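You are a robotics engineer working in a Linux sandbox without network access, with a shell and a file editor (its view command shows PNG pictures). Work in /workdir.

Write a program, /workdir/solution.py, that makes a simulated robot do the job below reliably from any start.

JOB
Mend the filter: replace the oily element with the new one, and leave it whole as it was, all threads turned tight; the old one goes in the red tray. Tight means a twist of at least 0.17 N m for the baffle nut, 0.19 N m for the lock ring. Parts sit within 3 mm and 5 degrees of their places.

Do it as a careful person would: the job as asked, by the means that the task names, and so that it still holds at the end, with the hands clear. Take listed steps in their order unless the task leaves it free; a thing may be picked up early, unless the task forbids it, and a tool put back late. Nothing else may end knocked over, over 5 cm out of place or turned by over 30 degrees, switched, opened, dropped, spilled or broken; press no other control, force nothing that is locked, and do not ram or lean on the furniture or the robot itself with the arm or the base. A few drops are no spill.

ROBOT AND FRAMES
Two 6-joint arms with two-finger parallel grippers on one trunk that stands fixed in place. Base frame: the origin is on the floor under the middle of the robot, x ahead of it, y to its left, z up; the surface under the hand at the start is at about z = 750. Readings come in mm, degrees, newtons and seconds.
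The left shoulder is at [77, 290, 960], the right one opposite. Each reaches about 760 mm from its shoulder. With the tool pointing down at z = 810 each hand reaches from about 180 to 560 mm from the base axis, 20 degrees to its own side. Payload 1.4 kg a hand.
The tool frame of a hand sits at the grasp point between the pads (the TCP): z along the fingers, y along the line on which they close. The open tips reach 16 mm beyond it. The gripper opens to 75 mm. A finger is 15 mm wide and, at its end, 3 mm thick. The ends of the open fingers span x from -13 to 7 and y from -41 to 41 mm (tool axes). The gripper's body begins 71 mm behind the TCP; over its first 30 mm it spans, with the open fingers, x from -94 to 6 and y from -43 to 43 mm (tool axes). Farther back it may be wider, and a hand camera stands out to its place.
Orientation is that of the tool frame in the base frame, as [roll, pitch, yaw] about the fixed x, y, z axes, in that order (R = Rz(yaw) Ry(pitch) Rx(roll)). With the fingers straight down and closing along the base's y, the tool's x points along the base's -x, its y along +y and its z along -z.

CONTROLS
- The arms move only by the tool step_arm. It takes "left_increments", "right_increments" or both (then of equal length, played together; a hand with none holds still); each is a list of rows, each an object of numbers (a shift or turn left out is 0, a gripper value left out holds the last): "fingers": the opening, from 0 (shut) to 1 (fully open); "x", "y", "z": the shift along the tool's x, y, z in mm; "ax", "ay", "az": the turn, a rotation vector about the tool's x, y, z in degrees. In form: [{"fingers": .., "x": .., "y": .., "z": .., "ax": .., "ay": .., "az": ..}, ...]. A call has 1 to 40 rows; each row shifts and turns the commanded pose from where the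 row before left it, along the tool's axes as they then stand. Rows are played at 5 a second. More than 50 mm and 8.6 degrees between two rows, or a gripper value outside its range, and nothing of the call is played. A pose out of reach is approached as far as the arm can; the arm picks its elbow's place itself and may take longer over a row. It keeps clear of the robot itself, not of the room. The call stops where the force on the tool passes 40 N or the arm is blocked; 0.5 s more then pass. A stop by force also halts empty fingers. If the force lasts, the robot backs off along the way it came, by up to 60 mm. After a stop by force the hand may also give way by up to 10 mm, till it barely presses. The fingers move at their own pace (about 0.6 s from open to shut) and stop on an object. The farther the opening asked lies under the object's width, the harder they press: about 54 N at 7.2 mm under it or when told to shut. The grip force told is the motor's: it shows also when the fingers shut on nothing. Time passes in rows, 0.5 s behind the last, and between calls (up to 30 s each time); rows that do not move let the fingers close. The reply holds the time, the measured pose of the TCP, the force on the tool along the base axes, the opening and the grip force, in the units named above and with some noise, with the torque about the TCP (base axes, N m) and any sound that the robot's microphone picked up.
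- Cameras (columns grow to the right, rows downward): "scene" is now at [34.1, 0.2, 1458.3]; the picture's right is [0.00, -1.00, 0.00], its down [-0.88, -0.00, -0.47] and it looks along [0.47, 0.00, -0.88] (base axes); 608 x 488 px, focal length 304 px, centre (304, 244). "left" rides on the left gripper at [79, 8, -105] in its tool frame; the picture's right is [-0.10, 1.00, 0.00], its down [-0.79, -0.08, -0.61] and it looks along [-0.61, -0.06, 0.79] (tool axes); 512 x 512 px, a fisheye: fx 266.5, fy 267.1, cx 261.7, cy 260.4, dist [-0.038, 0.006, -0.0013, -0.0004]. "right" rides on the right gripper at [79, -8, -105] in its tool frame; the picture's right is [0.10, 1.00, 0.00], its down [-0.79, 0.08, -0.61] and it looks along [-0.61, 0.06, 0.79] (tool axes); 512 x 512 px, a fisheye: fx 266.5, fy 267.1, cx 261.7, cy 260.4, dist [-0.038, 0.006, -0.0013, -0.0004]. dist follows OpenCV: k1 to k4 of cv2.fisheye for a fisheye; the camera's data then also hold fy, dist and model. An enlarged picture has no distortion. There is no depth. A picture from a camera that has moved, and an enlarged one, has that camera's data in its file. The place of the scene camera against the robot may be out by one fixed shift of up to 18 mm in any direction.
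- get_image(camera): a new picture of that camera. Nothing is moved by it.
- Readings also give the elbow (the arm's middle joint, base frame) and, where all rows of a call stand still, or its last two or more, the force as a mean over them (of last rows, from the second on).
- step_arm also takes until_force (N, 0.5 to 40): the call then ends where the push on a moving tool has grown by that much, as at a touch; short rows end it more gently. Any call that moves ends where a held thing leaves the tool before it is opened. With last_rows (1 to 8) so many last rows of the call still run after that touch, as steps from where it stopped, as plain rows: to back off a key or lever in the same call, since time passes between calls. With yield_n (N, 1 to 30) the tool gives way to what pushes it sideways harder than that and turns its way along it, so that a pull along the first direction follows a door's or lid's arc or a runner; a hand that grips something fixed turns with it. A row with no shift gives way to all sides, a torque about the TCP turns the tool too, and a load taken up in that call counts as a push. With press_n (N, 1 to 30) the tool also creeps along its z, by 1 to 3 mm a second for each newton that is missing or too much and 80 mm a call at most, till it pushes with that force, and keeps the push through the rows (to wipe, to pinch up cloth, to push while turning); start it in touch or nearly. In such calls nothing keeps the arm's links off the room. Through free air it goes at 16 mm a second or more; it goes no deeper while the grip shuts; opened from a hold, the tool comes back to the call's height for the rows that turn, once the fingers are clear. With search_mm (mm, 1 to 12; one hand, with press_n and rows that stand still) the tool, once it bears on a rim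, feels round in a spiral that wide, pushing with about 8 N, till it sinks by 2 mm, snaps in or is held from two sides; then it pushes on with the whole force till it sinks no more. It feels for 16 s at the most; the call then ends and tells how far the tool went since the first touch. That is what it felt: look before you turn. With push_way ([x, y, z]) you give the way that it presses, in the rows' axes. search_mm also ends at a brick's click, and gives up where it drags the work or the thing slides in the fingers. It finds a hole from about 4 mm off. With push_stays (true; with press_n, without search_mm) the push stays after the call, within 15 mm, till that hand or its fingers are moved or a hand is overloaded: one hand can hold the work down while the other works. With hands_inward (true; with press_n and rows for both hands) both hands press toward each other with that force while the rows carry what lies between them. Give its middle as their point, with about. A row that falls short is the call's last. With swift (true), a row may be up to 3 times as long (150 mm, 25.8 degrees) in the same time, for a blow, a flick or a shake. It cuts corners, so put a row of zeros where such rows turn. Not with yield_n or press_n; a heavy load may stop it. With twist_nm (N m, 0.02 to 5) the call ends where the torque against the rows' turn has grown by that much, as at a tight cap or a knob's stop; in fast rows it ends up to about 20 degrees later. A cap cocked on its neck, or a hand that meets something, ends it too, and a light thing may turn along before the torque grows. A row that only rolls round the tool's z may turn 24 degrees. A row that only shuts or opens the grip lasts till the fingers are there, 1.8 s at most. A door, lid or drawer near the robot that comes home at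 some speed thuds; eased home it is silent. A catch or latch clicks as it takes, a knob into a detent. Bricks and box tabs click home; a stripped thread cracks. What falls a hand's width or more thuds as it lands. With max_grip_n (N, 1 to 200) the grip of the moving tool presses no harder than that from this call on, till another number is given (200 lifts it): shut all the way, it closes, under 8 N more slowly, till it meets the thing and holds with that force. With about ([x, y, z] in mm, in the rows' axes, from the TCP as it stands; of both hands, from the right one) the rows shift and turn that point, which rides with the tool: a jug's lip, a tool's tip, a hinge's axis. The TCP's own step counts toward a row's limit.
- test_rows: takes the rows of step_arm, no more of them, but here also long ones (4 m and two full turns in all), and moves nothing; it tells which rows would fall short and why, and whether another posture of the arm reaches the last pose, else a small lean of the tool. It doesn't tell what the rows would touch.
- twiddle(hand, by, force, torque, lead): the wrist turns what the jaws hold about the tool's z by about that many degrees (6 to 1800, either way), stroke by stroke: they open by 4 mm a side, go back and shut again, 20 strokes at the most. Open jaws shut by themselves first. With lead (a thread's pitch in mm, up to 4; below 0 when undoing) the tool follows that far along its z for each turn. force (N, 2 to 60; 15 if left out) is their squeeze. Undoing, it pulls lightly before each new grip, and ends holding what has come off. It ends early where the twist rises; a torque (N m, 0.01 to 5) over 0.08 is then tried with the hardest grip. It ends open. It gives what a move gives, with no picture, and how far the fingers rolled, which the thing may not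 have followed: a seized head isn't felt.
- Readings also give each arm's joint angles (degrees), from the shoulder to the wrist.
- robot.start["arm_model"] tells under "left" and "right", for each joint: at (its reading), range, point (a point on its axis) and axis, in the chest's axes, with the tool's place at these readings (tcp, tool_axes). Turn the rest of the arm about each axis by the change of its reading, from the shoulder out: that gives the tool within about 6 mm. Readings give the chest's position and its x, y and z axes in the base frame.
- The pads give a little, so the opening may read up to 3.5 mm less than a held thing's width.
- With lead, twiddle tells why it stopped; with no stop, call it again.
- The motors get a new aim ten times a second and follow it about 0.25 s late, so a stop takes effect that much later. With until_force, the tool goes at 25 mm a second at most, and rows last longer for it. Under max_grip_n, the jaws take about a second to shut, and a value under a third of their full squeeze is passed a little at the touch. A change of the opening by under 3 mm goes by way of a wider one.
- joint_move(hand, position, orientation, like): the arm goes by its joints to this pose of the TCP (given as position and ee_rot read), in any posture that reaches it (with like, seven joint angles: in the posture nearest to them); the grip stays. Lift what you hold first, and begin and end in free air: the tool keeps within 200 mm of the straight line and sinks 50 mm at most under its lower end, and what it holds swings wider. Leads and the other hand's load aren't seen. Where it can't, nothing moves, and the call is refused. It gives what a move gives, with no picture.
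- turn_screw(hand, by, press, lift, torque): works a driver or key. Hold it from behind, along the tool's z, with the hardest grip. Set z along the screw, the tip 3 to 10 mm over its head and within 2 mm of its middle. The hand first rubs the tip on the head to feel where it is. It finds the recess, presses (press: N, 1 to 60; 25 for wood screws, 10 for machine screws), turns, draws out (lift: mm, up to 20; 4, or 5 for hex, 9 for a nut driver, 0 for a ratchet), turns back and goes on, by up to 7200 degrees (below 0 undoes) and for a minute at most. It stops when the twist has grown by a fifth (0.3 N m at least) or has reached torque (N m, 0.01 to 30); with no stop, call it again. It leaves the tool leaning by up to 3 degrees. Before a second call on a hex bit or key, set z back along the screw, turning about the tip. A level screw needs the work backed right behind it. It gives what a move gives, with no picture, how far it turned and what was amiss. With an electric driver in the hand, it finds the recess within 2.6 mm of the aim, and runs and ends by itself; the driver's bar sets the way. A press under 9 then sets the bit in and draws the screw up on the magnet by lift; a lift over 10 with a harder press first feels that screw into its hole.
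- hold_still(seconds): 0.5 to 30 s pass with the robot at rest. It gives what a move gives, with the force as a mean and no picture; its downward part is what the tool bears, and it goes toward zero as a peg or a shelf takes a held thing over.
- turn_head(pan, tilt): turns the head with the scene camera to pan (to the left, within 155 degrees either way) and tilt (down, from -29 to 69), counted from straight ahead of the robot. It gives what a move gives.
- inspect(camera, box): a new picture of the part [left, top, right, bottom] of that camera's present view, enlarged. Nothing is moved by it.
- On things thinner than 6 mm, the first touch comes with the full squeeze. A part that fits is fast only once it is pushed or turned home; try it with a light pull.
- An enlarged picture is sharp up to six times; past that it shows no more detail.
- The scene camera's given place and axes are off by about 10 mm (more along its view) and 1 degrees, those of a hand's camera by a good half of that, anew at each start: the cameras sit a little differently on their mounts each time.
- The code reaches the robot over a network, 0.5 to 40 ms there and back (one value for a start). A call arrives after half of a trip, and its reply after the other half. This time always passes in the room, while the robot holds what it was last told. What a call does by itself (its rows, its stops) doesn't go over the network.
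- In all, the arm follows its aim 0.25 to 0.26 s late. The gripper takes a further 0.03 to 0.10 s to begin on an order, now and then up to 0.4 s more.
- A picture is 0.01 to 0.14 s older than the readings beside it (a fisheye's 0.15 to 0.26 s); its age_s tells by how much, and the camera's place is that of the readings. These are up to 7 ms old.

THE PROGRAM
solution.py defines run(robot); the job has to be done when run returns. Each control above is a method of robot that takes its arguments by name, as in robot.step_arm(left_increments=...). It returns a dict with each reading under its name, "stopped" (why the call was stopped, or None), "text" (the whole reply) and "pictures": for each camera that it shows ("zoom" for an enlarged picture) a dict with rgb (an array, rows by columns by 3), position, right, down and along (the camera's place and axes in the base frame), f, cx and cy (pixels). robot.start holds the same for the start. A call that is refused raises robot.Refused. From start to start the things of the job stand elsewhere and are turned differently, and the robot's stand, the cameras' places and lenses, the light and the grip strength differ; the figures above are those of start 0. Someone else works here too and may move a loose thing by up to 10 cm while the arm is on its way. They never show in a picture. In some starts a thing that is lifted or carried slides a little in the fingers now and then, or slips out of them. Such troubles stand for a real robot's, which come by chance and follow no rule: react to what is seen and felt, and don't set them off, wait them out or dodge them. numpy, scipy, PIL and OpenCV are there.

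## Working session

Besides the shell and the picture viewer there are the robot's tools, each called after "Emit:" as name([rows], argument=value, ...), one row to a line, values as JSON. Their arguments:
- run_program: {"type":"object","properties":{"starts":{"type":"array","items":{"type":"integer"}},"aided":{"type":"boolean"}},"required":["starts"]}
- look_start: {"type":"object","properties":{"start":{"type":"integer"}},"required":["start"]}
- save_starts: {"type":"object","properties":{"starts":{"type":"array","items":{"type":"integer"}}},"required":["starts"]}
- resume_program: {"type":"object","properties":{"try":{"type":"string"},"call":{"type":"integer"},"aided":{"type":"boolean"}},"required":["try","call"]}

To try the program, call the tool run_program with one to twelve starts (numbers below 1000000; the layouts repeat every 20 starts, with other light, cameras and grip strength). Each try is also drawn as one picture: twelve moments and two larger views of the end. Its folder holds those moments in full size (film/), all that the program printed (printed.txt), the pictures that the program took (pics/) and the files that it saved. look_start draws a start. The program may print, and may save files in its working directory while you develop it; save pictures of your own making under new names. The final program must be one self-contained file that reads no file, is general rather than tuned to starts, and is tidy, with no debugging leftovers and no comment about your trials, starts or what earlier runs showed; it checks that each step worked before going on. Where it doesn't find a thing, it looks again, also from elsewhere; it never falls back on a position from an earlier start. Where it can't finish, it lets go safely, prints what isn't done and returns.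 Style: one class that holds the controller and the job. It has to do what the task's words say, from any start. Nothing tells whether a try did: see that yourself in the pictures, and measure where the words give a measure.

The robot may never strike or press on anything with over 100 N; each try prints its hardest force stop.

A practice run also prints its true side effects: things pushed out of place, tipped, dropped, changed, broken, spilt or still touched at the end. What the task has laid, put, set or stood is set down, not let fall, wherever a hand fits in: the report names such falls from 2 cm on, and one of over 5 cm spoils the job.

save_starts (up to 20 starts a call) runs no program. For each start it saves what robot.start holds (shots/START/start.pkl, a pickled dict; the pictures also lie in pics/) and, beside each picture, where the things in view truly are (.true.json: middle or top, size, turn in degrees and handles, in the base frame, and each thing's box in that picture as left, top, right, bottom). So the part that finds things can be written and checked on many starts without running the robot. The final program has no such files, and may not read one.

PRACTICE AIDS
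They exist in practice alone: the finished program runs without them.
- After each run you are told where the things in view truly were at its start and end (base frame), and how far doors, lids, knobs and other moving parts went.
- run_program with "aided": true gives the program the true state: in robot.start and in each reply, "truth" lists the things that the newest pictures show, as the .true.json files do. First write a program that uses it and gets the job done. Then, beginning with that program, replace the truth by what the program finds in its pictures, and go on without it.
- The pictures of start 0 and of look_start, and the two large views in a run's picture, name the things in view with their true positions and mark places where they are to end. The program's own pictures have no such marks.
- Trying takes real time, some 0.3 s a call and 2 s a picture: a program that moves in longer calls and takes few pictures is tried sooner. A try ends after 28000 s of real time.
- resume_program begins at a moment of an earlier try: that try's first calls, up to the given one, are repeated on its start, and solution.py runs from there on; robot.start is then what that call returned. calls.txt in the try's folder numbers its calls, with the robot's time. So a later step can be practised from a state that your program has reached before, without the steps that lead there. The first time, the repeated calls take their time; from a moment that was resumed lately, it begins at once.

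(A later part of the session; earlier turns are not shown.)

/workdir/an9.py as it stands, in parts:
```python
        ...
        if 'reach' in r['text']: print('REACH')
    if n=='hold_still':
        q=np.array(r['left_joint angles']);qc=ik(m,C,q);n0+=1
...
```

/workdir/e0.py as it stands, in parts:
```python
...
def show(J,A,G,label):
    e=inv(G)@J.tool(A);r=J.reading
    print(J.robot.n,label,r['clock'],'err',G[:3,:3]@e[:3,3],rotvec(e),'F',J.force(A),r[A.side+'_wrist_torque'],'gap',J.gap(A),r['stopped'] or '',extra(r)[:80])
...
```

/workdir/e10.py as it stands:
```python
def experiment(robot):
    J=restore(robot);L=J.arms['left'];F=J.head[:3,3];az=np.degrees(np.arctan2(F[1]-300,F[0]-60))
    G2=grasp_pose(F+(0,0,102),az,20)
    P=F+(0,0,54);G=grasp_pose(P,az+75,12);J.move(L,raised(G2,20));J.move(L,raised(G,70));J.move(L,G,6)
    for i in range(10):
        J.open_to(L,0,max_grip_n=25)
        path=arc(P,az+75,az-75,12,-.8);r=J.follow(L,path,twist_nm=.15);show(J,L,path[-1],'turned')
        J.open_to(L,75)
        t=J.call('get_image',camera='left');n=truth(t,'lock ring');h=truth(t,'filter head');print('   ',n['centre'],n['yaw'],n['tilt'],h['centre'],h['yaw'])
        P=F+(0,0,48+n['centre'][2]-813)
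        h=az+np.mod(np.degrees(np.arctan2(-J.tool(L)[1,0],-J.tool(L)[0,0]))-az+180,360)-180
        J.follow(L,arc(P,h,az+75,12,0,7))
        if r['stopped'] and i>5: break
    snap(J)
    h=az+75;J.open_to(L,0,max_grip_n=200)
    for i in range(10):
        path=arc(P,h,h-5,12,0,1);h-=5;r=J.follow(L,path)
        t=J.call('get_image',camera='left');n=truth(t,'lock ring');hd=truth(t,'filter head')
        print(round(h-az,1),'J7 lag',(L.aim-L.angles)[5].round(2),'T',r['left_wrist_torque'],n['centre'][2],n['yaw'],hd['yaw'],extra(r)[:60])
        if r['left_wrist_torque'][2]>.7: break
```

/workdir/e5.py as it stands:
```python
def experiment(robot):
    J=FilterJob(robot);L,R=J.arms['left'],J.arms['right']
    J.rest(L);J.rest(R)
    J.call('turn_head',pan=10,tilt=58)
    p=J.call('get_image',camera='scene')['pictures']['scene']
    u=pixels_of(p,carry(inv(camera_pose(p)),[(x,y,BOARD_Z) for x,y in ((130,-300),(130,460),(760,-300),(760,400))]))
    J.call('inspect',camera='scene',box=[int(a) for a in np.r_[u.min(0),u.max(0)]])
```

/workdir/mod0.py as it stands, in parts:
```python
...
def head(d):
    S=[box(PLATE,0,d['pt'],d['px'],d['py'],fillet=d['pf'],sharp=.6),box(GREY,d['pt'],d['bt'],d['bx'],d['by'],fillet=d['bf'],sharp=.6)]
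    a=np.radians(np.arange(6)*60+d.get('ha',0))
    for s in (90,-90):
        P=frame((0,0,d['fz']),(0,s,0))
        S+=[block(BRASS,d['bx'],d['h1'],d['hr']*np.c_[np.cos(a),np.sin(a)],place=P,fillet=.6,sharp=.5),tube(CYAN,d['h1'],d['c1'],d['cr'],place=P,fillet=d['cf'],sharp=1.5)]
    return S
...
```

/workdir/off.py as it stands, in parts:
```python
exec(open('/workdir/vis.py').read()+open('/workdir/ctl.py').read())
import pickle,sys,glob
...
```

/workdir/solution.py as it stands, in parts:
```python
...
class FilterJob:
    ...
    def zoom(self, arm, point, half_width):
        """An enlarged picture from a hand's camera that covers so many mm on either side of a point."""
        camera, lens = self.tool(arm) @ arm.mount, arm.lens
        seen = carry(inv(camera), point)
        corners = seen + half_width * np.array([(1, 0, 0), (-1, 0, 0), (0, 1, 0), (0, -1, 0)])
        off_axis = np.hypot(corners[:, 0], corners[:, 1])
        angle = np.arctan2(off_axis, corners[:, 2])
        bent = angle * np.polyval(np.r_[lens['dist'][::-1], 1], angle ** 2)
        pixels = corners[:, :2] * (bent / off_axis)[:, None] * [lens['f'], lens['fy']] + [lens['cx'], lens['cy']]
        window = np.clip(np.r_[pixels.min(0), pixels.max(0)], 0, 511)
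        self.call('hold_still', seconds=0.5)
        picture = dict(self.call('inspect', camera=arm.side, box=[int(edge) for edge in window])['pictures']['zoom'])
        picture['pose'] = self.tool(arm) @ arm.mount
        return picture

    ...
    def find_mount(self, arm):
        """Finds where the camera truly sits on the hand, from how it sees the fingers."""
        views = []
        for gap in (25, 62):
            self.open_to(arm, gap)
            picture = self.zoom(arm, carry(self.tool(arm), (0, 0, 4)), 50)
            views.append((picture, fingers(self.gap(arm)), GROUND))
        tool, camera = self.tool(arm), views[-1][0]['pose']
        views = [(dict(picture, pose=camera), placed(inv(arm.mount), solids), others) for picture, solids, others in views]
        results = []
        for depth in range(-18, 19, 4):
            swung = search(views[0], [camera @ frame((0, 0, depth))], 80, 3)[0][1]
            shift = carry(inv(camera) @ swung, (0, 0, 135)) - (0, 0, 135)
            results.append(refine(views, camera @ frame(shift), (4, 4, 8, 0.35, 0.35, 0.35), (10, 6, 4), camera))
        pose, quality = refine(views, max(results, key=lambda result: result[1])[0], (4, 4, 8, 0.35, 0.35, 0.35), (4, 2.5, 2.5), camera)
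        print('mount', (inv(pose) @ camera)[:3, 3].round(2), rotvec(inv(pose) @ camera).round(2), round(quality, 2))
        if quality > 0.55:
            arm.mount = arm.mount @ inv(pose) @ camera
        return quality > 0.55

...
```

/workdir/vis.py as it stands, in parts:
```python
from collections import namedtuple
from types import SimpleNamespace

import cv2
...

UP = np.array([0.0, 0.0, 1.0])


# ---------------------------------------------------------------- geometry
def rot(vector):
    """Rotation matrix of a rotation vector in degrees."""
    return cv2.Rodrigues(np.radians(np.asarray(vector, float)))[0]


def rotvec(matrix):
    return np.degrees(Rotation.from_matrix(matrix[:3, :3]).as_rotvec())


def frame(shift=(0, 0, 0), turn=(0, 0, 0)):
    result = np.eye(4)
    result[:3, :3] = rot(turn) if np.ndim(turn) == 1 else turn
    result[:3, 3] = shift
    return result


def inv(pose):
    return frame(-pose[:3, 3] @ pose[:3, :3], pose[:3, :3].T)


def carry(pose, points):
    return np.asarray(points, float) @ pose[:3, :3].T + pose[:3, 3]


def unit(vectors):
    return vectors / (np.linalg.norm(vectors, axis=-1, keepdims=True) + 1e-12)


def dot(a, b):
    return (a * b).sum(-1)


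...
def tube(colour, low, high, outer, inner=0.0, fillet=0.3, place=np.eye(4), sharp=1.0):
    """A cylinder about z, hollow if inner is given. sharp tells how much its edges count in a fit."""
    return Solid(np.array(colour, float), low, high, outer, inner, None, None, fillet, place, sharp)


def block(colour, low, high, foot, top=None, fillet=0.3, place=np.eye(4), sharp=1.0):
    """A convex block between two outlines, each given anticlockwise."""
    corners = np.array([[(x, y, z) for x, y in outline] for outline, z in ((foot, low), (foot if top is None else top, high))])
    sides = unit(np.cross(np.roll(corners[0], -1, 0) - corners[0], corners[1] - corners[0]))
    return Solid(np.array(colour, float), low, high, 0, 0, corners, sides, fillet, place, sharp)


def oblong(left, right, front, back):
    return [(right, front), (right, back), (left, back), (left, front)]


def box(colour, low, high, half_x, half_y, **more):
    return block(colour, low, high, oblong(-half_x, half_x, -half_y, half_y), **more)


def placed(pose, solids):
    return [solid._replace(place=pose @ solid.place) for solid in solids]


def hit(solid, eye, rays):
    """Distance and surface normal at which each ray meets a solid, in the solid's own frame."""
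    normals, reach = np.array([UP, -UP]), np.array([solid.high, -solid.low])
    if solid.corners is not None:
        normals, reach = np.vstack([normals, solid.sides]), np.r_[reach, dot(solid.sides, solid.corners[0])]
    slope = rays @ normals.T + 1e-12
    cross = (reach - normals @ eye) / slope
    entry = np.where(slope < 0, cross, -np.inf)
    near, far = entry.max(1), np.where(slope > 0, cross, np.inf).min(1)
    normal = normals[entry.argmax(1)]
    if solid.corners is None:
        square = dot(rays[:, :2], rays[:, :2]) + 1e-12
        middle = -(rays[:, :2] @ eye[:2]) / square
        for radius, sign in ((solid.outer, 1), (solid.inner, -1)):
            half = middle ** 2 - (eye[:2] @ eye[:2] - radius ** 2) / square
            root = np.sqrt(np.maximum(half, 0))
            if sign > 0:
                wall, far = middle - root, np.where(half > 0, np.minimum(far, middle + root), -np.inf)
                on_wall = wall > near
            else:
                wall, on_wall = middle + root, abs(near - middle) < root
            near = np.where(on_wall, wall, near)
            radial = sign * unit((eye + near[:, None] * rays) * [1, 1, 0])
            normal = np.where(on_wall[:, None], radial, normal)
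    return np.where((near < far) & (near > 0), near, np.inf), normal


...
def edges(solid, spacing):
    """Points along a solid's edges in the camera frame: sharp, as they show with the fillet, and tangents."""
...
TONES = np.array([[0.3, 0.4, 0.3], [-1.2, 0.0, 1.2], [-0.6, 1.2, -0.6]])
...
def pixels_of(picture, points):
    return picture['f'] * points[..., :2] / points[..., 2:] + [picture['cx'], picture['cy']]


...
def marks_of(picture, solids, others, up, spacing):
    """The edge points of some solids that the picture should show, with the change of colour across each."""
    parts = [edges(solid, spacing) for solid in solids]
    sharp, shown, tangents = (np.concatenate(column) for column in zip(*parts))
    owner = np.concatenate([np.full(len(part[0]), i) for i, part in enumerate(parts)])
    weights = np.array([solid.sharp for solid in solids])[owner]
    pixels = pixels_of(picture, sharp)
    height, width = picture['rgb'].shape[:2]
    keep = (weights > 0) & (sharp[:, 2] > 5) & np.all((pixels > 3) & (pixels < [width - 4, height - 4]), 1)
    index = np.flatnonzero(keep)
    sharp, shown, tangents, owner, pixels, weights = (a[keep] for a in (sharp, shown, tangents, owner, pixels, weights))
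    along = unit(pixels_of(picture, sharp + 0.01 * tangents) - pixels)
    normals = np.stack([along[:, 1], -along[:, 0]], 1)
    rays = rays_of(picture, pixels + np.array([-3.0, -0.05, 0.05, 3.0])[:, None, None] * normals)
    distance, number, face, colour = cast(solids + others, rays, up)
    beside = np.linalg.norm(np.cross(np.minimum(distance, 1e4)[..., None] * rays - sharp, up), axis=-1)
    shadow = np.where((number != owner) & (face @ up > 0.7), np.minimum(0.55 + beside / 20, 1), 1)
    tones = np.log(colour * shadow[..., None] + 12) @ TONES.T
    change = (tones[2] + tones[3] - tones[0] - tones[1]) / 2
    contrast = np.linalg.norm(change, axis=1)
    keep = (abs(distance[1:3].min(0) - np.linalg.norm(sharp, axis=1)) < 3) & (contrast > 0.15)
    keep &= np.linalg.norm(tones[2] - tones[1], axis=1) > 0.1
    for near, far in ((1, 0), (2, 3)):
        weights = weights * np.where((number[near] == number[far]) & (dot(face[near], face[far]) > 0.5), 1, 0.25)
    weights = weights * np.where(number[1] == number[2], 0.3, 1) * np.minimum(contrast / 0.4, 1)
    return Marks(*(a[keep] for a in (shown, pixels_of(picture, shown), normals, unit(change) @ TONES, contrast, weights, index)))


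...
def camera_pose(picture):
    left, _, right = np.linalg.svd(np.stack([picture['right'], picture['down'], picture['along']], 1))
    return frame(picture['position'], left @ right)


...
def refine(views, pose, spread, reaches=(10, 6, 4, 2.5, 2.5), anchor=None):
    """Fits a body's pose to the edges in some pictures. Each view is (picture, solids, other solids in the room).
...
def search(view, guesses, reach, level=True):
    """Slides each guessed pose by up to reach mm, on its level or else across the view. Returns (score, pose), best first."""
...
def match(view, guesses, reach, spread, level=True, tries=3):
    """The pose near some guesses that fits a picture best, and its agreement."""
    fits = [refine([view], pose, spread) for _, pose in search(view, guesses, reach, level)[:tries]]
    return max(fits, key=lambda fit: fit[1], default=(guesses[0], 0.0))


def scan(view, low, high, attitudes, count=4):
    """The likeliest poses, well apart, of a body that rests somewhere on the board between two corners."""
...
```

```bash
cd /workdir && cp ctl.py ctl_old.py && cp vis.py vis_old.py
python3 - <<'EOF'
s=open('vis.py').read()
s=s.replace('''    parts = [edges(solid, spacing) for solid in solids]
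''','''    parts = [edges(solid, spacing if solid.sharp else 1e4) for solid in solids]
''')
s=s.replace('''def hit(solid, eye, rays):''','''def distance_to(solid, points):
    """About how far the nearest of some points lies outside a solid."""
    points = carry(inv(solid.place), points)
    if solid.corners is None:
        beside = np.hypot(points[:, 0], points[:, 1]) - solid.outer
    else:
        beside = (points @ solid.sides.T - dot(solid.sides, solid.corners[0])).max(1)
    return np.max([beside, points[:, 2] - solid.high, solid.low - points[:, 2]], 0).min()


def lattice(solid):
    """Points all through a four-sided block, or round the ends of a cylinder."""
    if solid.corners is None:
        angles = np.radians(np.arange(0, 360, 30))
        points = [(solid.outer * np.cos(a), solid.outer * np.sin(a), z) for a in angles for z in (solid.low, solid.high)]
    else:
        levels = np.linspace(solid.corners[0], solid.corners[1], 4)
        points = np.linspace(np.linspace(levels[:, 0], levels[:, 1], 6), np.linspace(levels[:, 3], levels[:, 2], 6), 6)
    return carry(solid.place, np.reshape(points, (-1, 3)))


def hit(solid, eye, rays):''')
s=s.replace('''UP = np.array([0.0, 0.0, 1.0])
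''','''UP = np.array([0.0, 0.0, 1.0])
BOARD_Z = 759.0
''')
open('vis.py','w').write(s)
EOF
cat > ctl.py <<'EOF'


# ------------------------------------------------------- the things of the job
BOARD, STEEL, ALLOY, BRASS, CYAN = (100, 118, 130), (72, 73, 73), (130, 136, 140), (170, 130, 35), (50, 150, 215)
BLACK, ORANGE, CLEAR, FINGER = (48, 48, 50), (215, 115, 50), (190, 205, 205), (60, 60, 58)
RUBBER, STUD, RED = (62, 62, 64), (150, 150, 145), (175, 50, 50)
WHITE, BROWN, BLUE = (235, 235, 225), (92, 70, 44), (65, 95, 170)
GROUND = box(BOARD, -9, 0, 3000, 3000, sharp=0)
PLATFORM = block(BLACK, 700, 925, oblong(-400, 135, -600, 600))
STUD_TOP, THREAD_LENGTH, TRAY_FLOOR = 106.7, 6.0, 4.0
HEXAGON = [(10 * np.sin(a), -10 * np.cos(a)) for a in np.radians(range(0, 360, 60))]
HEAD = [box(STEEL, 0, 10, 80, 60, fillet=1.7, sharp=0.6), box(ALLOY, 10, 39.6, 27.6, 27.6, fillet=2, sharp=0.6),
        tube(ALLOY, 39.6, 53.6, 26), tube(RUBBER, 53.6, 59.9, 17.7, fillet=1),
        tube(RUBBER, 59.9, 66.5, 8.2, fillet=0.8, sharp=0.5), tube(STUD, 66.5, STUD_TOP, 2.95, fillet=1, sharp=0.3)]
for port in (frame((0, 0, 24.9), (0, 90, 0)), frame((0, 0, 24.9), (0, -90, 0))):
    HEAD += [block(BRASS, 27.6, 40, HEXAGON, place=port, fillet=0.6, sharp=0.5),
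             tube(CYAN, 40, 47.9, 6.5, place=port, fillet=0.6, sharp=1.5)]
TRAY = [box(RED, 0, TRAY_FLOOR, 51, 38.5, sharp=0)]
for wall in (1, -1):
    TRAY += [box(RED, 0, 25, 52, 1.8, place=frame((0, 40.5 * wall, 0)), fillet=1),
             box(RED, 0, 25, 1.8, 39.5, place=frame((53 * wall, 0, 0)), fillet=1)]

# Heights count from a part's foot, levels from the foot of the filter head. hold: height of the fingertips in a grasp;
# width: the opening then; seat: its level in the filter; gate: the level at which it first has to fit closely;
# light, firm: the squeezes (N) with which a threaded part is spun, and broken loose or pulled tight.
PARTS = {
    'head': dict(solids=HEAD, radius=85),
    'tray': dict(solids=TRAY, radius=68),
    'lock ring': dict(solids=[tube(BLACK, 0, 20, 29.5, 23.6, fillet=0.8, sharp=0.5)],
                      radius=29.5, height=20, hold=4, width=59, seat=44, pitch=2, light=15, firm=35),
    'bowl': dict(solids=[tube(ORANGE, 3, 47, 23.55, 21.5, fillet=0.1, sharp=1.5), tube(CLEAR, 0, 56.6, 20.9, sharp=0.3)],
                 radius=29.5, height=57, hold=48.5, width=41, seat=54, gate=94),
    'baffle nut': dict(solids=[tube(BLACK, 0, 3.8, 7), tube(RUBBER, 3.8, 11.7, 12.3, 3.9)],
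                       radius=12.3, height=12, hold=2, width=24, seat=94, gate=STUD_TOP, pitch=1, light=22, firm=60),
    'baffle': dict(solids=[tube(BLUE, 0, 8, 17, 3.75)], radius=17, height=8, hold=1.5, width=32.5, seat=86, gate=STUD_TOP),
    'oily element': dict(solids=[tube(BROWN, 0, 26, 13.9, 9.4)], radius=14, height=26, hold=12, width=27, seat=60, gate=66.5),
    'new element': dict(solids=[tube(WHITE, 0, 26, 13.9, 9.4)], radius=14, height=26, hold=12, width=27, seat=60, gate=66.5),
}
TIGHT = 0.42  # N m as read at the wrist, which includes some 0.06 N m of the joints' friction
CELL = 2.0
MAP = np.stack(np.meshgrid(np.arange(100, 800, CELL), np.arange(-400, 520, CELL), [BOARD_Z], indexing='ij'), -1)[:, :, 0]


# ------------------------------------------------------------------ the arms
JOINTS = [0, 1, 3, 4, 5, 6]
FRICTION_LAG = np.array([0.22, 0.55, 0.42, 0.3, 0.28, 0.3])
GEAR_PLAY = np.array([0.2, 0, 0, 0, 0, 0])
ROCKING = np.array([0.35, 0.7, 0.6, -0.35, 0.35, 0.35])
JOINT_PACE = np.array([4.0, 4, 4, 6, 6, 6])
REST = np.array([-25.0, -2, 97, 80, 90, 0])
LEANS = (12, 20, 27, 33)
SWINGS = (0, 25, -25, 50, -50, 75, -75, 100, -100)
HAND = [box(BLACK, -130, -71, 50, 43, place=frame((-44, 0, 0))), box(BLACK, -130, -82, 23, 33, place=frame((79, 0, 0)))]


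def fingers(gap):
    """Both fingers in the tool frame."""
    solids = []
    for side in (1, -1):
        tip, knuckle, root = (oblong(back, front, *sorted((side * (gap / 2 + inner), side * (gap / 2 + outer))))
                              for back, front, inner, outer in ((-7.5, 5.4, 0, 2.97), (-28.9, 5.5, 0.42, 7.7), (-79.6, 6.3, 5.26, 27.5)))
        solids += [block(FINGER, -11.3, 16, knuckle, tip, fillet=0.5), block(FINGER, -60, -11.3, root, knuckle, fillet=0.5)]
    return solids


def hand_pose(point, heading, lean):
    """The tool pointing down at a point, its camera looking along a heading; lean tips the fingers that way."""
    return frame(point, rot((0, 0, heading)) @ rot((0, 180 - lean, 0)))


def grasp_pose(point, heading, lean):
    """The tool with its pads on either side of an upright axis and its lowest tip at the height of a point on it."""
    pose = hand_pose((0, 0, 0), heading, lean)
    shift = carry(pose, (-1, 0, 11))
    shift[2] = carry(pose, (5.4, 0, 16))[2]
    return frame(point - shift) @ pose


def raised(pose, height):
    return frame(height * UP) @ pose


def between(start, end, share):
    return frame(start[:3, 3] + share * (end[:3, 3] - start[:3, 3]), start[:3, :3] @ rot(share * rotvec(inv(start) @ end)))


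def tilt_of(pose):
    return np.degrees(np.arccos(min(1.0, pose[2, 2])))


def forward(arm, angles):
    """Tool pose at some joint angles, and its change (mm, degrees) for a degree of each joint."""
    pose, axes, points = arm.chest, [], []
    for point, axis, change in zip(arm.points, arm.axes, angles - arm.zero):
        axes.append(pose[:3, :3] @ axis)
        points.append(carry(pose, point))
        turn = rot(axis * change)
        pose = pose @ frame(point - turn @ point, turn)
    pose = pose @ arm.tool
    return pose, np.vstack([np.radians(np.cross(axes, pose[:3, 3] - np.array(points))).T, np.transpose(axes)])


def true_pose(arm, angles):
    return arm.base @ forward(arm, angles + arm.offsets)[0]


def bearing(arm, point):
    """The heading from an arm's shoulder to a point."""
    away = point[:2] - carry(arm.base @ arm.chest, arm.points[0])[:2]
    return np.degrees(np.arctan2(away[1], away[0]))


def solve(arm, pose, angles=None, margin=1.0):
    """Joint readings, near the given ones, that truly put the tool at a pose; None if it is out of reach."""
    goal = inv(arm.base) @ pose
    if angles is None:
        angles = np.array([-bearing(arm, pose[:3, 3]) * arm.axes[0, 2] * -1, 30, 90, 55, 90, 0])
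    for _ in range(20):
        now, jacobian = forward(arm, angles + arm.offsets)
        error = np.r_[goal[:3, 3] - now[:3, 3], rotvec(goal @ inv(now))]
        if abs(error).max() < 0.01:
            inside = np.all((angles > arm.limits[:, 0] + margin) & (angles < arm.limits[:, 1] - margin))
            return angles if inside and angles[2] > 10 + 2 * margin else None
        step = np.linalg.solve(jacobian.T @ jacobian + 1e-4 * np.eye(6), jacobian.T @ error)
        angles = angles + step * min(1, 25 / abs(step).max())
    return None


def sharpened(arm, pose, angles):
    """Joint readings, improved by the tool's reading, which has finer steps."""
    now, jacobian = forward(arm, angles)
    error = np.r_[pose[:3, 3] - now[:3, 3], rotvec(pose @ inv(now))]
    weights = np.repeat([1 / 0.1, 1 / 0.05], 3) ** 2
    return angles + np.linalg.solve(jacobian.T @ (jacobian * weights[:, None]) + np.eye(6) / 0.07 ** 2, jacobian.T @ (weights * error))


class FilterJob:
    """Replaces the filter's element. A step that cannot be done raises RuntimeError."""

    def __init__(self, robot):
        self.robot, self.reading = robot, robot.start
        self.arms = {side: self.make_arm(side) for side in ('left', 'right')}
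        self.things = {name: SimpleNamespace(name=name, on=None, pose=None, **part) for name, part in PARTS.items()}
        self.head, self.tray, self.ring, self.bowl, self.nut, self.baffle, self.old, self.new = self.things.values()
        for thing in (self.ring, self.bowl, self.nut, self.baffle, self.old):
            thing.on, thing.pose = 'head', frame(thing.seat * UP)
        self.room = self.board = None

    def make_arm(self, side):
        model, lens = self.reading['arm_model'][side], self.reading['pictures'][side]
        arm = SimpleNamespace(
            side=side, lens={key: lens[key] for key in ('f', 'fy', 'cx', 'cy', 'dist')}, chest=frame(self.reading['chest position']),
            zero=np.array(model['at'])[JOINTS], limits=np.array(model['range'])[JOINTS],
            points=np.array(model['point'])[JOINTS], axes=unit(np.array(model['axis'])[JOINTS]),
            tool=frame(model['tcp'], Rotation.from_matrix(np.transpose(model['tool_axes'])).as_matrix()),
            base=np.eye(4), offsets=np.zeros(6), play=np.zeros(6), calibrated=False,
            angles=np.array(self.reading[side + '_joint angles'])[JOINTS])
        arm.aim, arm.command = arm.angles, self.read_pose(arm)
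        arm.mount = inv(self.read_pose(arm)) @ camera_pose(lens)
        return arm

    # ------------------------------------------------------------- readings
    def call(self, name, **arguments):
        reply = getattr(self.robot, name)(**arguments)
        if 'left_position' in reply:
            self.reading = reply
            for arm in self.arms.values():
                angles = sharpened(arm, self.read_pose(arm), np.array(reply[arm.side + '_joint angles'])[JOINTS])
                arm.play = np.clip(arm.play + angles - arm.angles, -GEAR_PLAY, GEAR_PLAY)
                arm.angles = angles
        return reply

    def read_pose(self, arm):
        turn = Rotation.from_euler('xyz', self.reading[arm.side + '_ee_rot'], degrees=True).as_matrix()
        return frame(self.reading[arm.side + '_position'], turn)

    def tool(self, arm):
        return true_pose(arm, arm.angles - arm.play)

    def gap(self, arm):
        return self.reading[arm.side + '_finger_gap']

    def twist(self, arm):
        """The clockwise twist that the hand puts on what it holds."""
        return self.reading[arm.side + '_wrist_torque'][2]

    # ------------------------------------------------------ where things are
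    def where(self, thing):
        """A thing's pose in the room. It is kept in the frame of the hand or the thing that bears it."""
        if thing.on is None:
            return thing.pose
        return (self.tool(self.arms[thing.on]) if thing.on in self.arms else self.where(self.things[thing.on])) @ thing.pose

    def borne_by(self, name):
        return [thing for thing in self.things.values() if thing.on == name]

    def body(self, thing, without=None):
        """The solids of a thing and of all that it bears, in its own frame."""
        borne = [placed(other.pose, self.body(other, without)) for other in self.borne_by(thing.name) if other is not without]
        return sum(borne, thing.solids)

    def standing(self, without=None):
        """The solids of all that is not in a hand."""
        loose = [thing for thing in self.borne_by(None) if thing.pose is not None and thing is not without]
        return sum((placed(thing.pose, self.body(thing, without)) for thing in loose), [])

    def load(self, arm, without=None):
        """The solids of what a hand holds, in the tool frame."""
        return sum((placed(thing.pose, self.body(thing)) for thing in self.borne_by(arm.side) if thing is not without), [])

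    def view(self, picture, thing, arm=None):
        """What a fit needs: the picture, the thing's solids, and those of all else that may show."""
        solids, others = self.body(thing), self.standing(thing)
        if thing.on is None:
            solids = solids + [GROUND]
        else:
            others = others + placed(frame(BOARD_Z * UP), [GROUND])
        if arm:
            others = others + placed(self.tool(arm), fingers(self.gap(arm)) + self.load(arm, thing))
        return picture, solids, others

    # --------------------------------------------------------------- motion
    def play(self, arm, aims):
        """Plays one row for each set of joint aims, and more where they lie far apart."""
        rows = []
        for aim in aims:
            start, end = arm.command, forward(arm, aim)[0]
            count = int(max(np.linalg.norm(end[:3, 3] - start[:3, 3]) / 48, np.linalg.norm(rotvec(inv(start) @ end)) / 8.3)) + 1
            for i in range(count):
                step = inv(arm.command) @ between(start, end, (i + 1) / count)
                row = np.r_[step[:3, 3], rotvec(step)].round(1)
                rows.append(dict(zip(('x', 'y', 'z', 'ax', 'ay', 'az'), row.tolist())))
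                arm.command = arm.command @ frame(row[:3], row[3:])
        arm.aim = aims[-1]
        for first in range(0, len(rows), 40):
            reply = self.call('step_arm', **{arm.side + '_increments': rows[first:first + 40]})
            if reply['stopped'] or 'out of reach' in reply['text']:
                self.take_over(arm)
                raise RuntimeError(f'the {arm.side} hand fell short ({reply["stopped"] or "out of reach"})')
        for thing in self.borne_by(arm.side):
            if self.gap(arm) < thing.width - 6:
                raise RuntimeError(f'the {thing.name} has slipped from the fingers')

    def take_over(self, arm):
        """After a stop the commanded pose is not known exactly: sets it to the present reading."""
        arm.aim, arm.command = arm.angles, self.read_pose(arm)
        with suppress(self.robot.Refused):
            self.call('joint_move', hand=arm.side, position=self.reading[arm.side + '_position'],
                      orientation=self.reading[arm.side + '_ee_rot'], like=self.reading[arm.side + '_joint angles'])

    def drive(self, arm, path):
        """Takes the links through some joint angles. Each joint's aim is put ahead by its friction and play."""
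        links, aims, lag = arm.angles - arm.play, [], FRICTION_LAG + GEAR_PLAY
        lead = np.clip(arm.aim - links, -lag, lag)
        for ahead in path:
            way = np.where(abs(ahead - links) > 0.04, np.sign(ahead - links), 0)
            lead, links = np.where(way, way * lag, lead), np.where(way, ahead, links)
            aims.append(links + lead)
        self.play(arm, aims + aims[-1:])

    def follow(self, arm, poses):
        path = [arm.angles]
        for pose in poses:
            path.append(solve(arm, pose, path[-1]))
            if path[-1] is None:
                raise RuntimeError(f'the {arm.side} hand cannot reach {pose[:3, 3].round()}')
        self.drive(arm, path[1:])

    def move(self, arm, pose, pace):
        """A straight move at about pace mm a row."""
        start = self.tool(arm)
        count = int(max(np.linalg.norm(pose[:3, 3] - start[:3, 3]) / pace, np.linalg.norm(rotvec(inv(start) @ pose)) / 6)) + 1
        self.follow(arm, [between(start, pose, (i + 1) / count) for i in range(count)])

    def settle(self, arm, pose):
        """Rocks the joints about a pose, less and less, so that they come to rest in the middle of their friction."""
        middle = solve(arm, pose, arm.angles)
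        swings = [(-1) ** i * size * ROCKING for i, size in enumerate((1.7, 1.55, 1.4, 1.3, 1.2, 1.1, 1.0, 0.9, 0.8, 0.6, 0))]
        self.play(arm, [middle + swing for swing in swings for _ in range(2)])

    def open_to(self, arm, gap):
        self.call('step_arm', **{arm.side + '_increments': [{'fingers': float(min(gap / 75.8, 1))}]})

    def grip(self, arm, thing, squeeze):
        """Shuts the fingers and tells whether they have met the thing."""
        self.call('step_arm', **{arm.side + '_increments': [{'fingers': 0.0}]}, max_grip_n=squeeze)
        return abs(self.gap(arm) - thing.width) < 3

    # ------------------------------------------------------------- planning
    def clearance(self, arm, poses, gap, without=None):
        """How near the hand and its load come to the things around, at any of some poses."""
        outline = np.vstack([lattice(solid) for solid in fingers(gap) + HAND + self.load(arm)])
        points = np.vstack([carry(pose, outline) for pose in poses])
        return min(distance_to(solid, points) for solid in self.standing(without) + [PLATFORM])

    def route(self, arm, goal):
        """Joint angles that lead to some others, as low as will clear all things."""
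        ends = [arm.angles - arm.play, goal]
        poses = [true_pose(arm, angles) for angles in ends]
        needed = min(20, self.clearance(arm, poses, self.gap(arm)) - 2)
        for level in np.arange(min(pose[2, 3] for pose in poses), BOARD_Z + 280, 20):
            corners = [self.above(arm, angles, level) for angles in ends]
            path = [ends[0]]
            for corner in corners + [goal]:
                count = int(np.ceil((abs(corner - path[-1]) / JOINT_PACE).max()))
                if count:
                    path += list(np.linspace(path[-1], corner, count + 1)[1:]) + [corner]
            if self.clearance(arm, [true_pose(arm, angles) for angles in path], self.gap(arm)) > needed:
                return path
        raise RuntimeError(f'the {arm.side} hand has no clear way')

    def above(self, arm, angles, level):
        """Joint angles that lift the tool to a level, drawn in toward the shoulder as far as that takes."""
        pose = true_pose(arm, angles)
        inward = -rot((0, 0, bearing(arm, pose[:3, 3])))[:, 0]
        for drawn in range(0, 160, 15) if level > pose[2, 3] + 1 else ():
            lifted = solve(arm, frame(drawn * inward + (level - pose[2, 3]) * UP) @ pose, angles, 2)
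            if lifted is not None:
                return lifted
        return angles

    def travel(self, arm, pose):
        goal = solve(arm, pose)
        if goal is None:
            raise RuntimeError(f'the {arm.side} hand cannot reach {pose[:3, 3].round()}')
        self.drive(arm, self.route(arm, goal))

    def rest(self, arm):
        """Swings an arm out to its own side, clear of the work and of the scene camera's view."""
        if abs(arm.angles - REST).max() > 3:
            self.drive(arm, self.route(arm, REST))

    def heading_for(self, arm, thing, foot, rise, lean):
        """A heading at which the hand has room to hold a thing that stands at a point and can lift it; or None."""
        for swing in SWINGS:
            heading = bearing(arm, foot) + swing
            pose = grasp_pose(foot + thing.hold * UP, heading, lean)
            if all(solve(arm, raised(pose, height), margin=3) is not None for height in (rise, 0)):
                if self.has_room(arm, thing, pose, foot):
                    return heading
        return None

    def has_room(self, arm, thing, pose, foot):
        in_filter = np.linalg.norm(foot[:2] - self.head.pose[:2, 3]) < 10
        skipped = self.head if in_filter else self.tray if np.linalg.norm(foot[:2] - self.tray.pose[:2, 3]) < 40 else None
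        others = [solid for other in self.borne_by(None) if other not_is]
EOF
python3 - <<'EOF'
import pickle,numpy as np
s=pickle.load(open('/workdir/shots/0/start.pkl','rb'))
for side in ('left','right'): print(np.round(s['arm_model'][side]['axis'],2).tolist(),np.round(s['arm_model'][side]['point'][0]),s['arm_model'][side]['at'])
EOF
```

```text
[[0.0, 0.0, -1.0], [0.49, 0.87, 0.0], [0.0, 0.0, 0.0], [0.49, 0.87, 0.0], [0.49, 0.87, 0.0], [0.87, -0.49, 0.0], [-0.01, -0.01, 1.0]] [ 60. 300. -41.] [29.25, 11.84, 0.0, 89.21, 78.82, 90.43, 29.41]
[[0.0, 0.0, 1.0], [-0.54, 0.84, 0.0], [0.0, 0.0, 0.0], [-0.54, 0.84, 0.0], [-0.54, 0.84, 0.0], [-0.84, -0.54, -0.01], [0.01, 0.0, -1.0]] [  60. -300.  -41.] [32.43, 18.0, 0.0, 81.23, 80.33, 90.27, 32.12]
```

```bash
cd /workdir && python3 - <<'EOF'
s=open('ctl.py').read()
s=s[:s.index("    def heading_for(self")]
s=s.replace("np.array([-bearing(arm, pose[:3, 3]) * arm.axes[0, 2] * -1, 30, 90, 55, 90, 0])","np.array([bearing(arm, pose[:3, 3]) * arm.axes[0, 2], 30, 90, 55, 90, 0])")
s=s.replace('''    def clearance(self, arm, poses, gap, without=None):
        """How near the hand and its load come to the things around, at any of some poses."""
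        outline = np.vstack([lattice(solid) for solid in fingers(gap) + HAND + self.load(arm)])
''','''    def clearance(self, solids, poses, without=None):
        """How near the hand, with some solids on it, comes to the things around at any of some poses."""
        outline = np.vstack([lattice(solid) for solid in HAND + solids])
''')
s=s.replace('''        needed = min(20, self.clearance(arm, poses, self.gap(arm)) - 2)
''','''        solids = fingers(self.gap(arm)) + self.load(arm)
        needed = min(20, self.clearance(solids, poses) - 2)
''')
s=s.replace("self.clearance(arm, [true_pose(arm, angles) for angles in path], self.gap(arm))","self.clearance(solids, [true_pose(arm, angles) for angles in path])")
s+='''    def heading_for(self, arm, thing, foot, lean):
        """The heading at which a hand has most room to grasp a thing that stands at a point, and lift it; or None."""
        in_filter = np.linalg.norm(foot[:2] - self.head.pose[:2, 3]) < 10
        rise = self.head.pose[2, 3] + STUD_TOP + 30 - foot[2] if in_filter else thing.height - thing.hold + 45
        best, most = None, 4
        for swing in SWINGS:
            heading = bearing(arm, foot) + swing
            pose = grasp_pose(foot + thing.hold * UP, heading, lean)
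            if most < 15 and all(solve(arm, raised(pose, height), margin=3) is not None for height in (rise, 0)):
                room = self.clearance(fingers(thing.width + SPARE), [pose], self.head if in_filter else thing)
                if room > most:
                    best, most = heading, room
        return best

    def stance(self, thing, feet, arms):
        """The arm and the least lean with which a thing can be handled at each of some points; or None."""
        for lean in LEANS:
            for arm in arms:
                if all(self.heading_for(arm, thing, foot, lean) is not None for foot in feet):
                    return arm, lean
        return None

'''
s=s.replace("LEANS = (12, 20, 27, 33)","SPARE = 26  # mm by which the fingers open wider than a thing\nLEANS = (12, 20, 27, 33)")
open('ctl.py','w').write(s)
s=open('vis.py').read()
s=s.replace("from collections import namedtuple\n","from collections import namedtuple\nfrom contextlib import suppress\n")
open('vis.py','w').write(s)
EOF
cat > see.py <<'EOF'
    # ------------------------------------------------------------- pictures
    def zoom(self, arm, point, half_width):
        """An enlarged picture from a hand's camera that covers so many mm on either side of a point."""
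        self.call('hold_still', seconds=0.5)
        camera, lens = self.tool(arm) @ arm.mount, arm.lens
        corners = carry(inv(camera), point) + half_width * np.array([(1, 0, 0), (-1, 0, 0), (0, 1, 0), (0, -1, 0)])
        off_axis = np.hypot(corners[:, 0], corners[:, 1])
        angle = np.arctan2(off_axis, corners[:, 2])
        bent = angle * np.polyval(np.r_[lens['dist'][::-1], 1], angle ** 2)
        pixels = corners[:, :2] * (bent / off_axis)[:, None] * [lens['f'], lens['fy']] + [lens['cx'], lens['cy']]
        window = np.clip(np.r_[pixels.min(0), pixels.max(0)], 0, [470, 470, 511, 511])
        window[2:] = np.maximum(window[2:], window[:2] + 40)
        picture = self.call('inspect', camera=arm.side, box=[int(edge) for edge in window])['pictures']['zoom']
        return dict(picture, pose=self.tool(arm) @ arm.mount)

    def scene_zoom(self, low, high):
        """An enlarged picture from the scene camera of the board's plane between two corners."""
        whole = self.call('get_image', camera='scene')['pictures']['scene']
        corners = [(x, y, BOARD_Z) for x in (low[0], high[0]) for y in (low[1], high[1])]
        pixels = np.clip(pixels_of(whole, carry(inv(camera_pose(whole)), corners)), 0, np.array(whole['rgb'].shape[1::-1]) - 1)
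        picture = self.call('inspect', camera='scene', box=[int(edge) for edge in np.r_[pixels.min(0), pixels.max(0)]])['pictures']['zoom']
        return dict(picture, pose=camera_pose(picture))

    def overview(self, pan=10):
        for arm in self.arms.values():
            self.rest(arm)
        self.call('turn_head', pan=pan, tilt=58)
        return self.scene_zoom(*WORK_AREA)

    def attitudes(self, thing):
        """The ways in which a thing may stand, as far as they look different."""
        return [frame(turn=(0, 0, yaw)) for yaw in (range(0, 180, 15) if thing in (self.head, self.tray) else [0])]

    def spot(self, thing, picture):
        """Looks all over an overview for a thing, and at the likely places more closely. Tells whether it is found."""
        if thing is self.head:
            places = scan((picture, placed(self.ring.pose, self.ring.solids) + placed(self.bowl.pose, self.bowl.solids), [
                GROUND._replace(place=frame(BOARD_Z * UP))]), *WORK_AREA, [np.eye(4)])
        else:
            places = scan(self.view(picture, thing), *WORK_AREA, self.attitudes(thing), 8)
        best, most = None, 0.5
        for place in [place for place in places if self.may_stand(thing, place[:3, 3])][:4]:
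            middle = place[:3, 3]
            view = self.view(self.scene_zoom(middle - thing.radius - 45, middle + thing.radius + 45), thing)
            pose, quality = match(view, [frame(middle) @ attitude for attitude in self.attitudes(thing)], 15, (10, 10, 0.05, 0.01, 0.01, 8))
            self.note('spot', thing.name, pose, quality)
            if quality > most:
                best, most = pose, quality
            if most > 0.8:
                break
        if best is not None:
            thing.pose = best
        return best is not None

    def may_stand(self, thing, point):
        """Whether a point is on the board, and taken by no other thing."""
        others = [other for other in self.borne_by(None) if other is not thing and other.pose is not None]
        if any(distance_to(solid, [point + 3 * UP]) < 3 for other in others for solid in placed(other.pose, other.solids)):
            return False
        return self.board is None or cv2.pointPolygonTest(self.board, (float(point[0]), float(point[1])), True) > -25

    def map_board(self, picture):
        """Finds the board's outline, and for each spot on it how far bare board reaches all round."""
        pixels = pixels_of(picture, carry(inv(picture['pose']), MAP)).astype(np.float32)
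        tones = np.log(cv2.remap(picture['rgb'], pixels, None, cv2.INTER_LINEAR) + 12.0) @ TONES.T
        around = abs(np.linalg.norm(MAP - self.head.pose[:3, 3], axis=-1) - 125) < 20
        tones = cv2.GaussianBlur(tones - np.median(tones[around], 0), (0, 0), 1.0)
        relief = np.linalg.norm(tones - cv2.GaussianBlur(tones, (0, 0), 2.5), axis=-1)
        bare = (np.linalg.norm(tones[..., 1:], axis=-1) < 0.13) & (abs(tones[..., 0]) < 0.5) & (relief < 0.035)
        count, patches = cv2.connectedComponents(cv2.morphologyEx(bare.astype(np.uint8), cv2.MORPH_OPEN, np.ones((5, 5))), connectivity=4)
        shares = np.bincount(patches[around], minlength=count) / around.sum()
        bare = (patches > 0) & (shares[patches] > 0.08)
        if bare.any():
            self.room = CELL * cv2.distanceTransform(np.pad(bare, 1).astype(np.uint8), cv2.DIST_L2, 5)[1:-1, 1:-1]
            self.board = cv2.convexHull(MAP[bare][:, :2].astype(np.float32))

    def survey(self):
        """Finds the filter, the tray and the new element with the scene camera."""
        for pan in (10, 30, -15):
            picture = self.overview(pan)
            if self.head.pose is not None or self.spot(self.head, picture):
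                if self.room is None:
                    self.map_board(picture)
                if all([thing.pose is not None or self.spot(thing, picture) for thing in (self.tray, self.new)]) and self.room is not None:
                    return
        if self.head.pose is None or self.room is None:
            raise RuntimeError('the filter on its board was not found')

    # ---------------------------------------------------------- calibration
    def viewpoint(self, arm, point, swing, lean, back, height):
        """A pose near the one asked from which a hand's camera sees a point, drawn back as far as the arm needs."""
        for share in np.arange(0, 2.1, 0.25):
            heading = bearing(arm, point) + swing * max(0.2, 1 - 0.6 * share)
            pose = hand_pose(point + height * UP - (back + 100 * share) * rot((0, 0, heading))[:, 0], heading, lean + 12 * min(share, 1))
            if solve(arm, pose, margin=3) is not None and self.clearance(fingers(75), [pose]) > 15:
                return pose
        return None

    def find_mount(self, arm):
        """Finds where the camera truly sits on the hand, from how it sees the fingers."""
        views = []
        for gap in (25, 62):
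            self.open_to(arm, gap)
            picture = self.zoom(arm, carry(self.tool(arm), (0, 0, 4)), 50)
            views.append((dict(picture, pose=arm.mount), fingers(self.gap(arm)), placed(frame(300 * UP, (180, 0, 0)), [GROUND])))
        spread, camera = (4, 4, 8, 0.35, 0.35, 0.35), self.tool(arm) @ arm.mount
        views = [(dict(picture, pose=camera), placed(inv(arm.mount), solids), placed(frame(BOARD_Z * UP), [GROUND])) for picture, solids, _ in views]
        guesses = [search(views[0], [camera @ frame(depth * UP)], 13, level=False)[0][1] for depth in range(-18, 19, 4)]
        fits = [refine(views, guess, spread, (10, 6, 4), camera) for guess in guesses]
        pose, quality = refine(views, max(fits, key=lambda fit: fit[1])[0], spread, (4, 2.5, 2.5), camera)
        self.note('mount', arm.side, inv(pose) @ camera, quality)
        if quality > 0.65:
            arm.mount = arm.mount @ inv(pose) @ camera
        return quality > 0.65

    def calibrate(self, arm):
        """Learns where a hand and its camera truly are, from its fingers and from sights of the filter."""
        if arm.calibrated:
            return
        away = np.linalg.norm(MAP - self.head.pose[:3, 3], axis=-1)
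        spots = MAP.reshape(-1, 3)[np.argsort((away / 8 - self.room).ravel())[:4000:500]]
        for spot in spots:
            pose = self.viewpoint(arm, spot, 0, 5, 110, 175)
            if pose is not None:
                self.travel(arm, pose)
                if self.find_mount(arm):
                    break
        else:
            raise RuntimeError(f'the {arm.side} camera does not show the fingers clearly')
        self.open_to(arm, 75)
        sights = []
        for stand in VIEWPOINTS:
            pose = self.viewpoint(arm, self.head.pose[:3, 3], *stand)
            if pose is not None:
                self.travel(arm, pose)
                view = self.view(self.zoom(arm, carry(self.head.pose, 30 * UP), 105 if len(sights) > 1 else 130), self.head, arm)
                pose, quality = self.fit_head(view, 50 if not sights else 20 if len(sights) < 3 else 8)
                self.note('sight', arm.side, inv(self.head.pose) @ pose, quality)
                if quality > 0.5:
                    sights.append((arm.angles - arm.play, inv(self.tool(arm)) @ pose))
                    self.fit_arm(arm, sights)
        if len(sights) < 3:
            raise RuntimeError(f'the {arm.side} camera does not show the filter clearly')
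        arm.calibrated = True

    def fit_head(self, view, reach):
        """The filter's pose in a picture, if it shows within reach mm of where it is expected."""
        yaws, heights = ((-6, 0, 6), (-12, 0, 12)) if reach > 15 else ((0,), (0,))
        guesses = [raised(self.head.pose @ frame(turn=yaw * UP), height) for yaw in yaws for height in heights]
        fits = [refine([view], guess, (20, 20, 20, 4, 4, 6), (14, 10, 6, 4, 2.5, 2.5)) for _, guess in search(view, guesses, reach, False)[:3]]
        return max(fits, key=lambda fit: fit[1], default=(self.head.pose, 0.0))

    def fit_arm(self, arm, sights):
        """Fits the arm's joint offsets and place to sights of the filter: (joint angles, filter in the tool frame)."""
        middle, shoulder = frame(80 * UP), frame(carry(arm.chest, arm.points[0]))

        def misfit(values):
            arm.offsets, arm.base = values[:6], shoulder @ frame(values[6:9], values[9:]) @ inv(shoulder)
            errors = [inv(self.head.pose @ middle) @ true_pose(arm, angles) @ head @ middle for angles, head in sights]
            errors = [np.r_[error[:3, 3] / 0.5, rotvec(error) / 0.15] for error in errors]
            return np.r_[np.ravel(errors), values / np.repeat([2.5, 2.5, 25, 0.7], 3)]

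        errors = misfit(least_squares(misfit, np.zeros(12), loss='soft_l1').x)
        self.note('calib', arm.offsets, arm.base, errors[:-12].reshape(-1, 6).std(0) * np.repeat([0.5, 0.15], 3))

    # ------------------------------------------------- close looks at things
    def see_filter(self, arm, level):
        """Takes a picture of the filter about a level, and shifts the arm's model so that it agrees with it."""
        picture = self.zoom(arm, carry(self.head.pose, level * UP), 75)
        view = self.view(picture, self.head, arm)
        pose, quality = refine([view], self.head.pose, (3, 3, 1.5, 0.03, 0.03, 0.3))
        if quality < 0.45:
            pose, quality = self.fit_head(view, 20)
        self.note('filter', arm.side, inv(self.head.pose) @ pose, quality)
        if quality < 0.4:
            raise RuntimeError('the filter is not where it was')
        shift = frame(carry(self.head.pose, level * UP) - carry(pose, level * UP))
        arm.base, picture['pose'] = shift @ arm.base, shift @ picture['pose']
        return picture

    def see_in_filter(self, arm, thing):
        """Measures how a part sits in the filter. Tells whether it is there."""
        picture = self.see_filter(arm, min(70, thing.seat))
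        view = self.view(picture, thing, arm)
        guesses = [self.head.pose @ frame((thing.seat + rise) * UP) for rise in range(0, 13, 3)]
        pose, quality = max((refine([view], guess, (0.1, 0.1, 3, 1, 1, 1), (6, 4, 2.5, 2.5)) for guess in guesses), key=lambda fit: fit[1])
        self.note('level', thing.name, inv(self.head.pose) @ pose, quality)
        if quality > 0.45:
            thing.pose = inv(self.head.pose) @ pose
        return quality > 0.45

    def see_standing(self, arm, thing):
        """Measures where a thing stands that is expected near its last place. Tells whether it is there."""
        picture = self.zoom(arm, carry(thing.pose, 10 * UP), thing.radius + 40)
        pose, quality = match(self.view(picture, thing, arm), [thing.pose], 25, (10, 10, 0.1 if thing is not self.tray else 2, 0.03, 0.03, 5))
        self.note('stands', thing.name, pose, quality)
        if quality > 0.5:
            thing.pose = pose
        return quality > 0.5

    def see_held(self, arm, thing, picture=None):
        """Measures how a thing sits in the fingers."""
        expected = self.where(thing)
        picture = picture or self.zoom(arm, carry(expected, thing.height / 2 * UP), thing.radius + 25)
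        view = self.view(picture, thing, arm)
        pose, quality = refine([view], expected, (2, 2, 0.3, 6, 6, 1))
        if quality < 0.6:
            pose, quality = max((pose, quality), match(view, [expected], 12, (4, 4, 4, 10, 10, 1), False), key=lambda fit: fit[1])
        self.note('held', thing.name, inv(expected) @ pose, quality)
        if quality > 0.4:
            thing.pose = inv(self.tool(arm)) @ pose

EOF
python3 - <<'EOF'
s=open('/workdir/see.py').read()
s=s.replace('''            views.append((dict(picture, pose=arm.mount), fingers(self.gap(arm)), placed(frame(300 * UP, (180, 0, 0)), [GROUND])))
        spread, camera = (4, 4, 8, 0.35, 0.35, 0.35), self.tool(arm) @ arm.mount
        views = [(dict(picture, pose=camera), placed(inv(arm.mount), solids), placed(frame(BOARD_Z * UP), [GROUND])) for picture, solids, _ in views]
''','''            views.append((dict(picture, pose=camera), placed(inv(arm.mount), fingers(self.gap(arm))), FLOOR))
''').replace('''        views = []
        for gap in (25, 62):''','''        spread, camera, views = (4, 4, 8, 0.35, 0.35, 0.35), self.tool(arm) @ arm.mount, []
        for gap in (25, 62):''')
s=s.replace('''            places = scan((picture, placed(self.ring.pose, self.ring.solids) + placed(self.bowl.pose, self.bowl.solids), [
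                GROUND._replace(place=frame(BOARD_Z * UP))]), *WORK_AREA, [np.eye(4)])''','''            top = placed(self.ring.pose, self.ring.solids) + placed(self.bowl.pose, self.bowl.solids)
            places = scan((picture, top, FLOOR), *WORK_AREA, [np.eye(4)])''')
s=s.replace("if thing in (self.head, self.tray) else","if thing.name in ('head', 'tray') else")
open('/workdir/see.py','w').write(s)
s=open('/workdir/ctl.py').read()
s=s.replace("PLATFORM = block(","FLOOR = placed(frame(BOARD_Z * UP), [GROUND])\nPLATFORM = block(").replace("others = others + placed(frame(BOARD_Z * UP), [GROUND])","others = others + FLOOR")
s=s.replace("CELL = 2.0\n","WORK_AREA = np.array([(130, -320), (740, 460)])\nCELL = 2.0\n")
s=s.replace("HAND = [box(","""# Stands from which the filter is sighted: swing of the heading, lean, distance back along the heading, and height.
VIEWPOINTS = ((0, 5, 40, 190), (0, 12, 0, 155), (70, 5, 0, 155), (20, 22, 70, 150), (-70, 5, 0, 155), (-25, 5, 50, 155))
HAND = [box(""")
open('/workdir/ctl.py','w').write(s)
EOF
```

```text
(no output)
```

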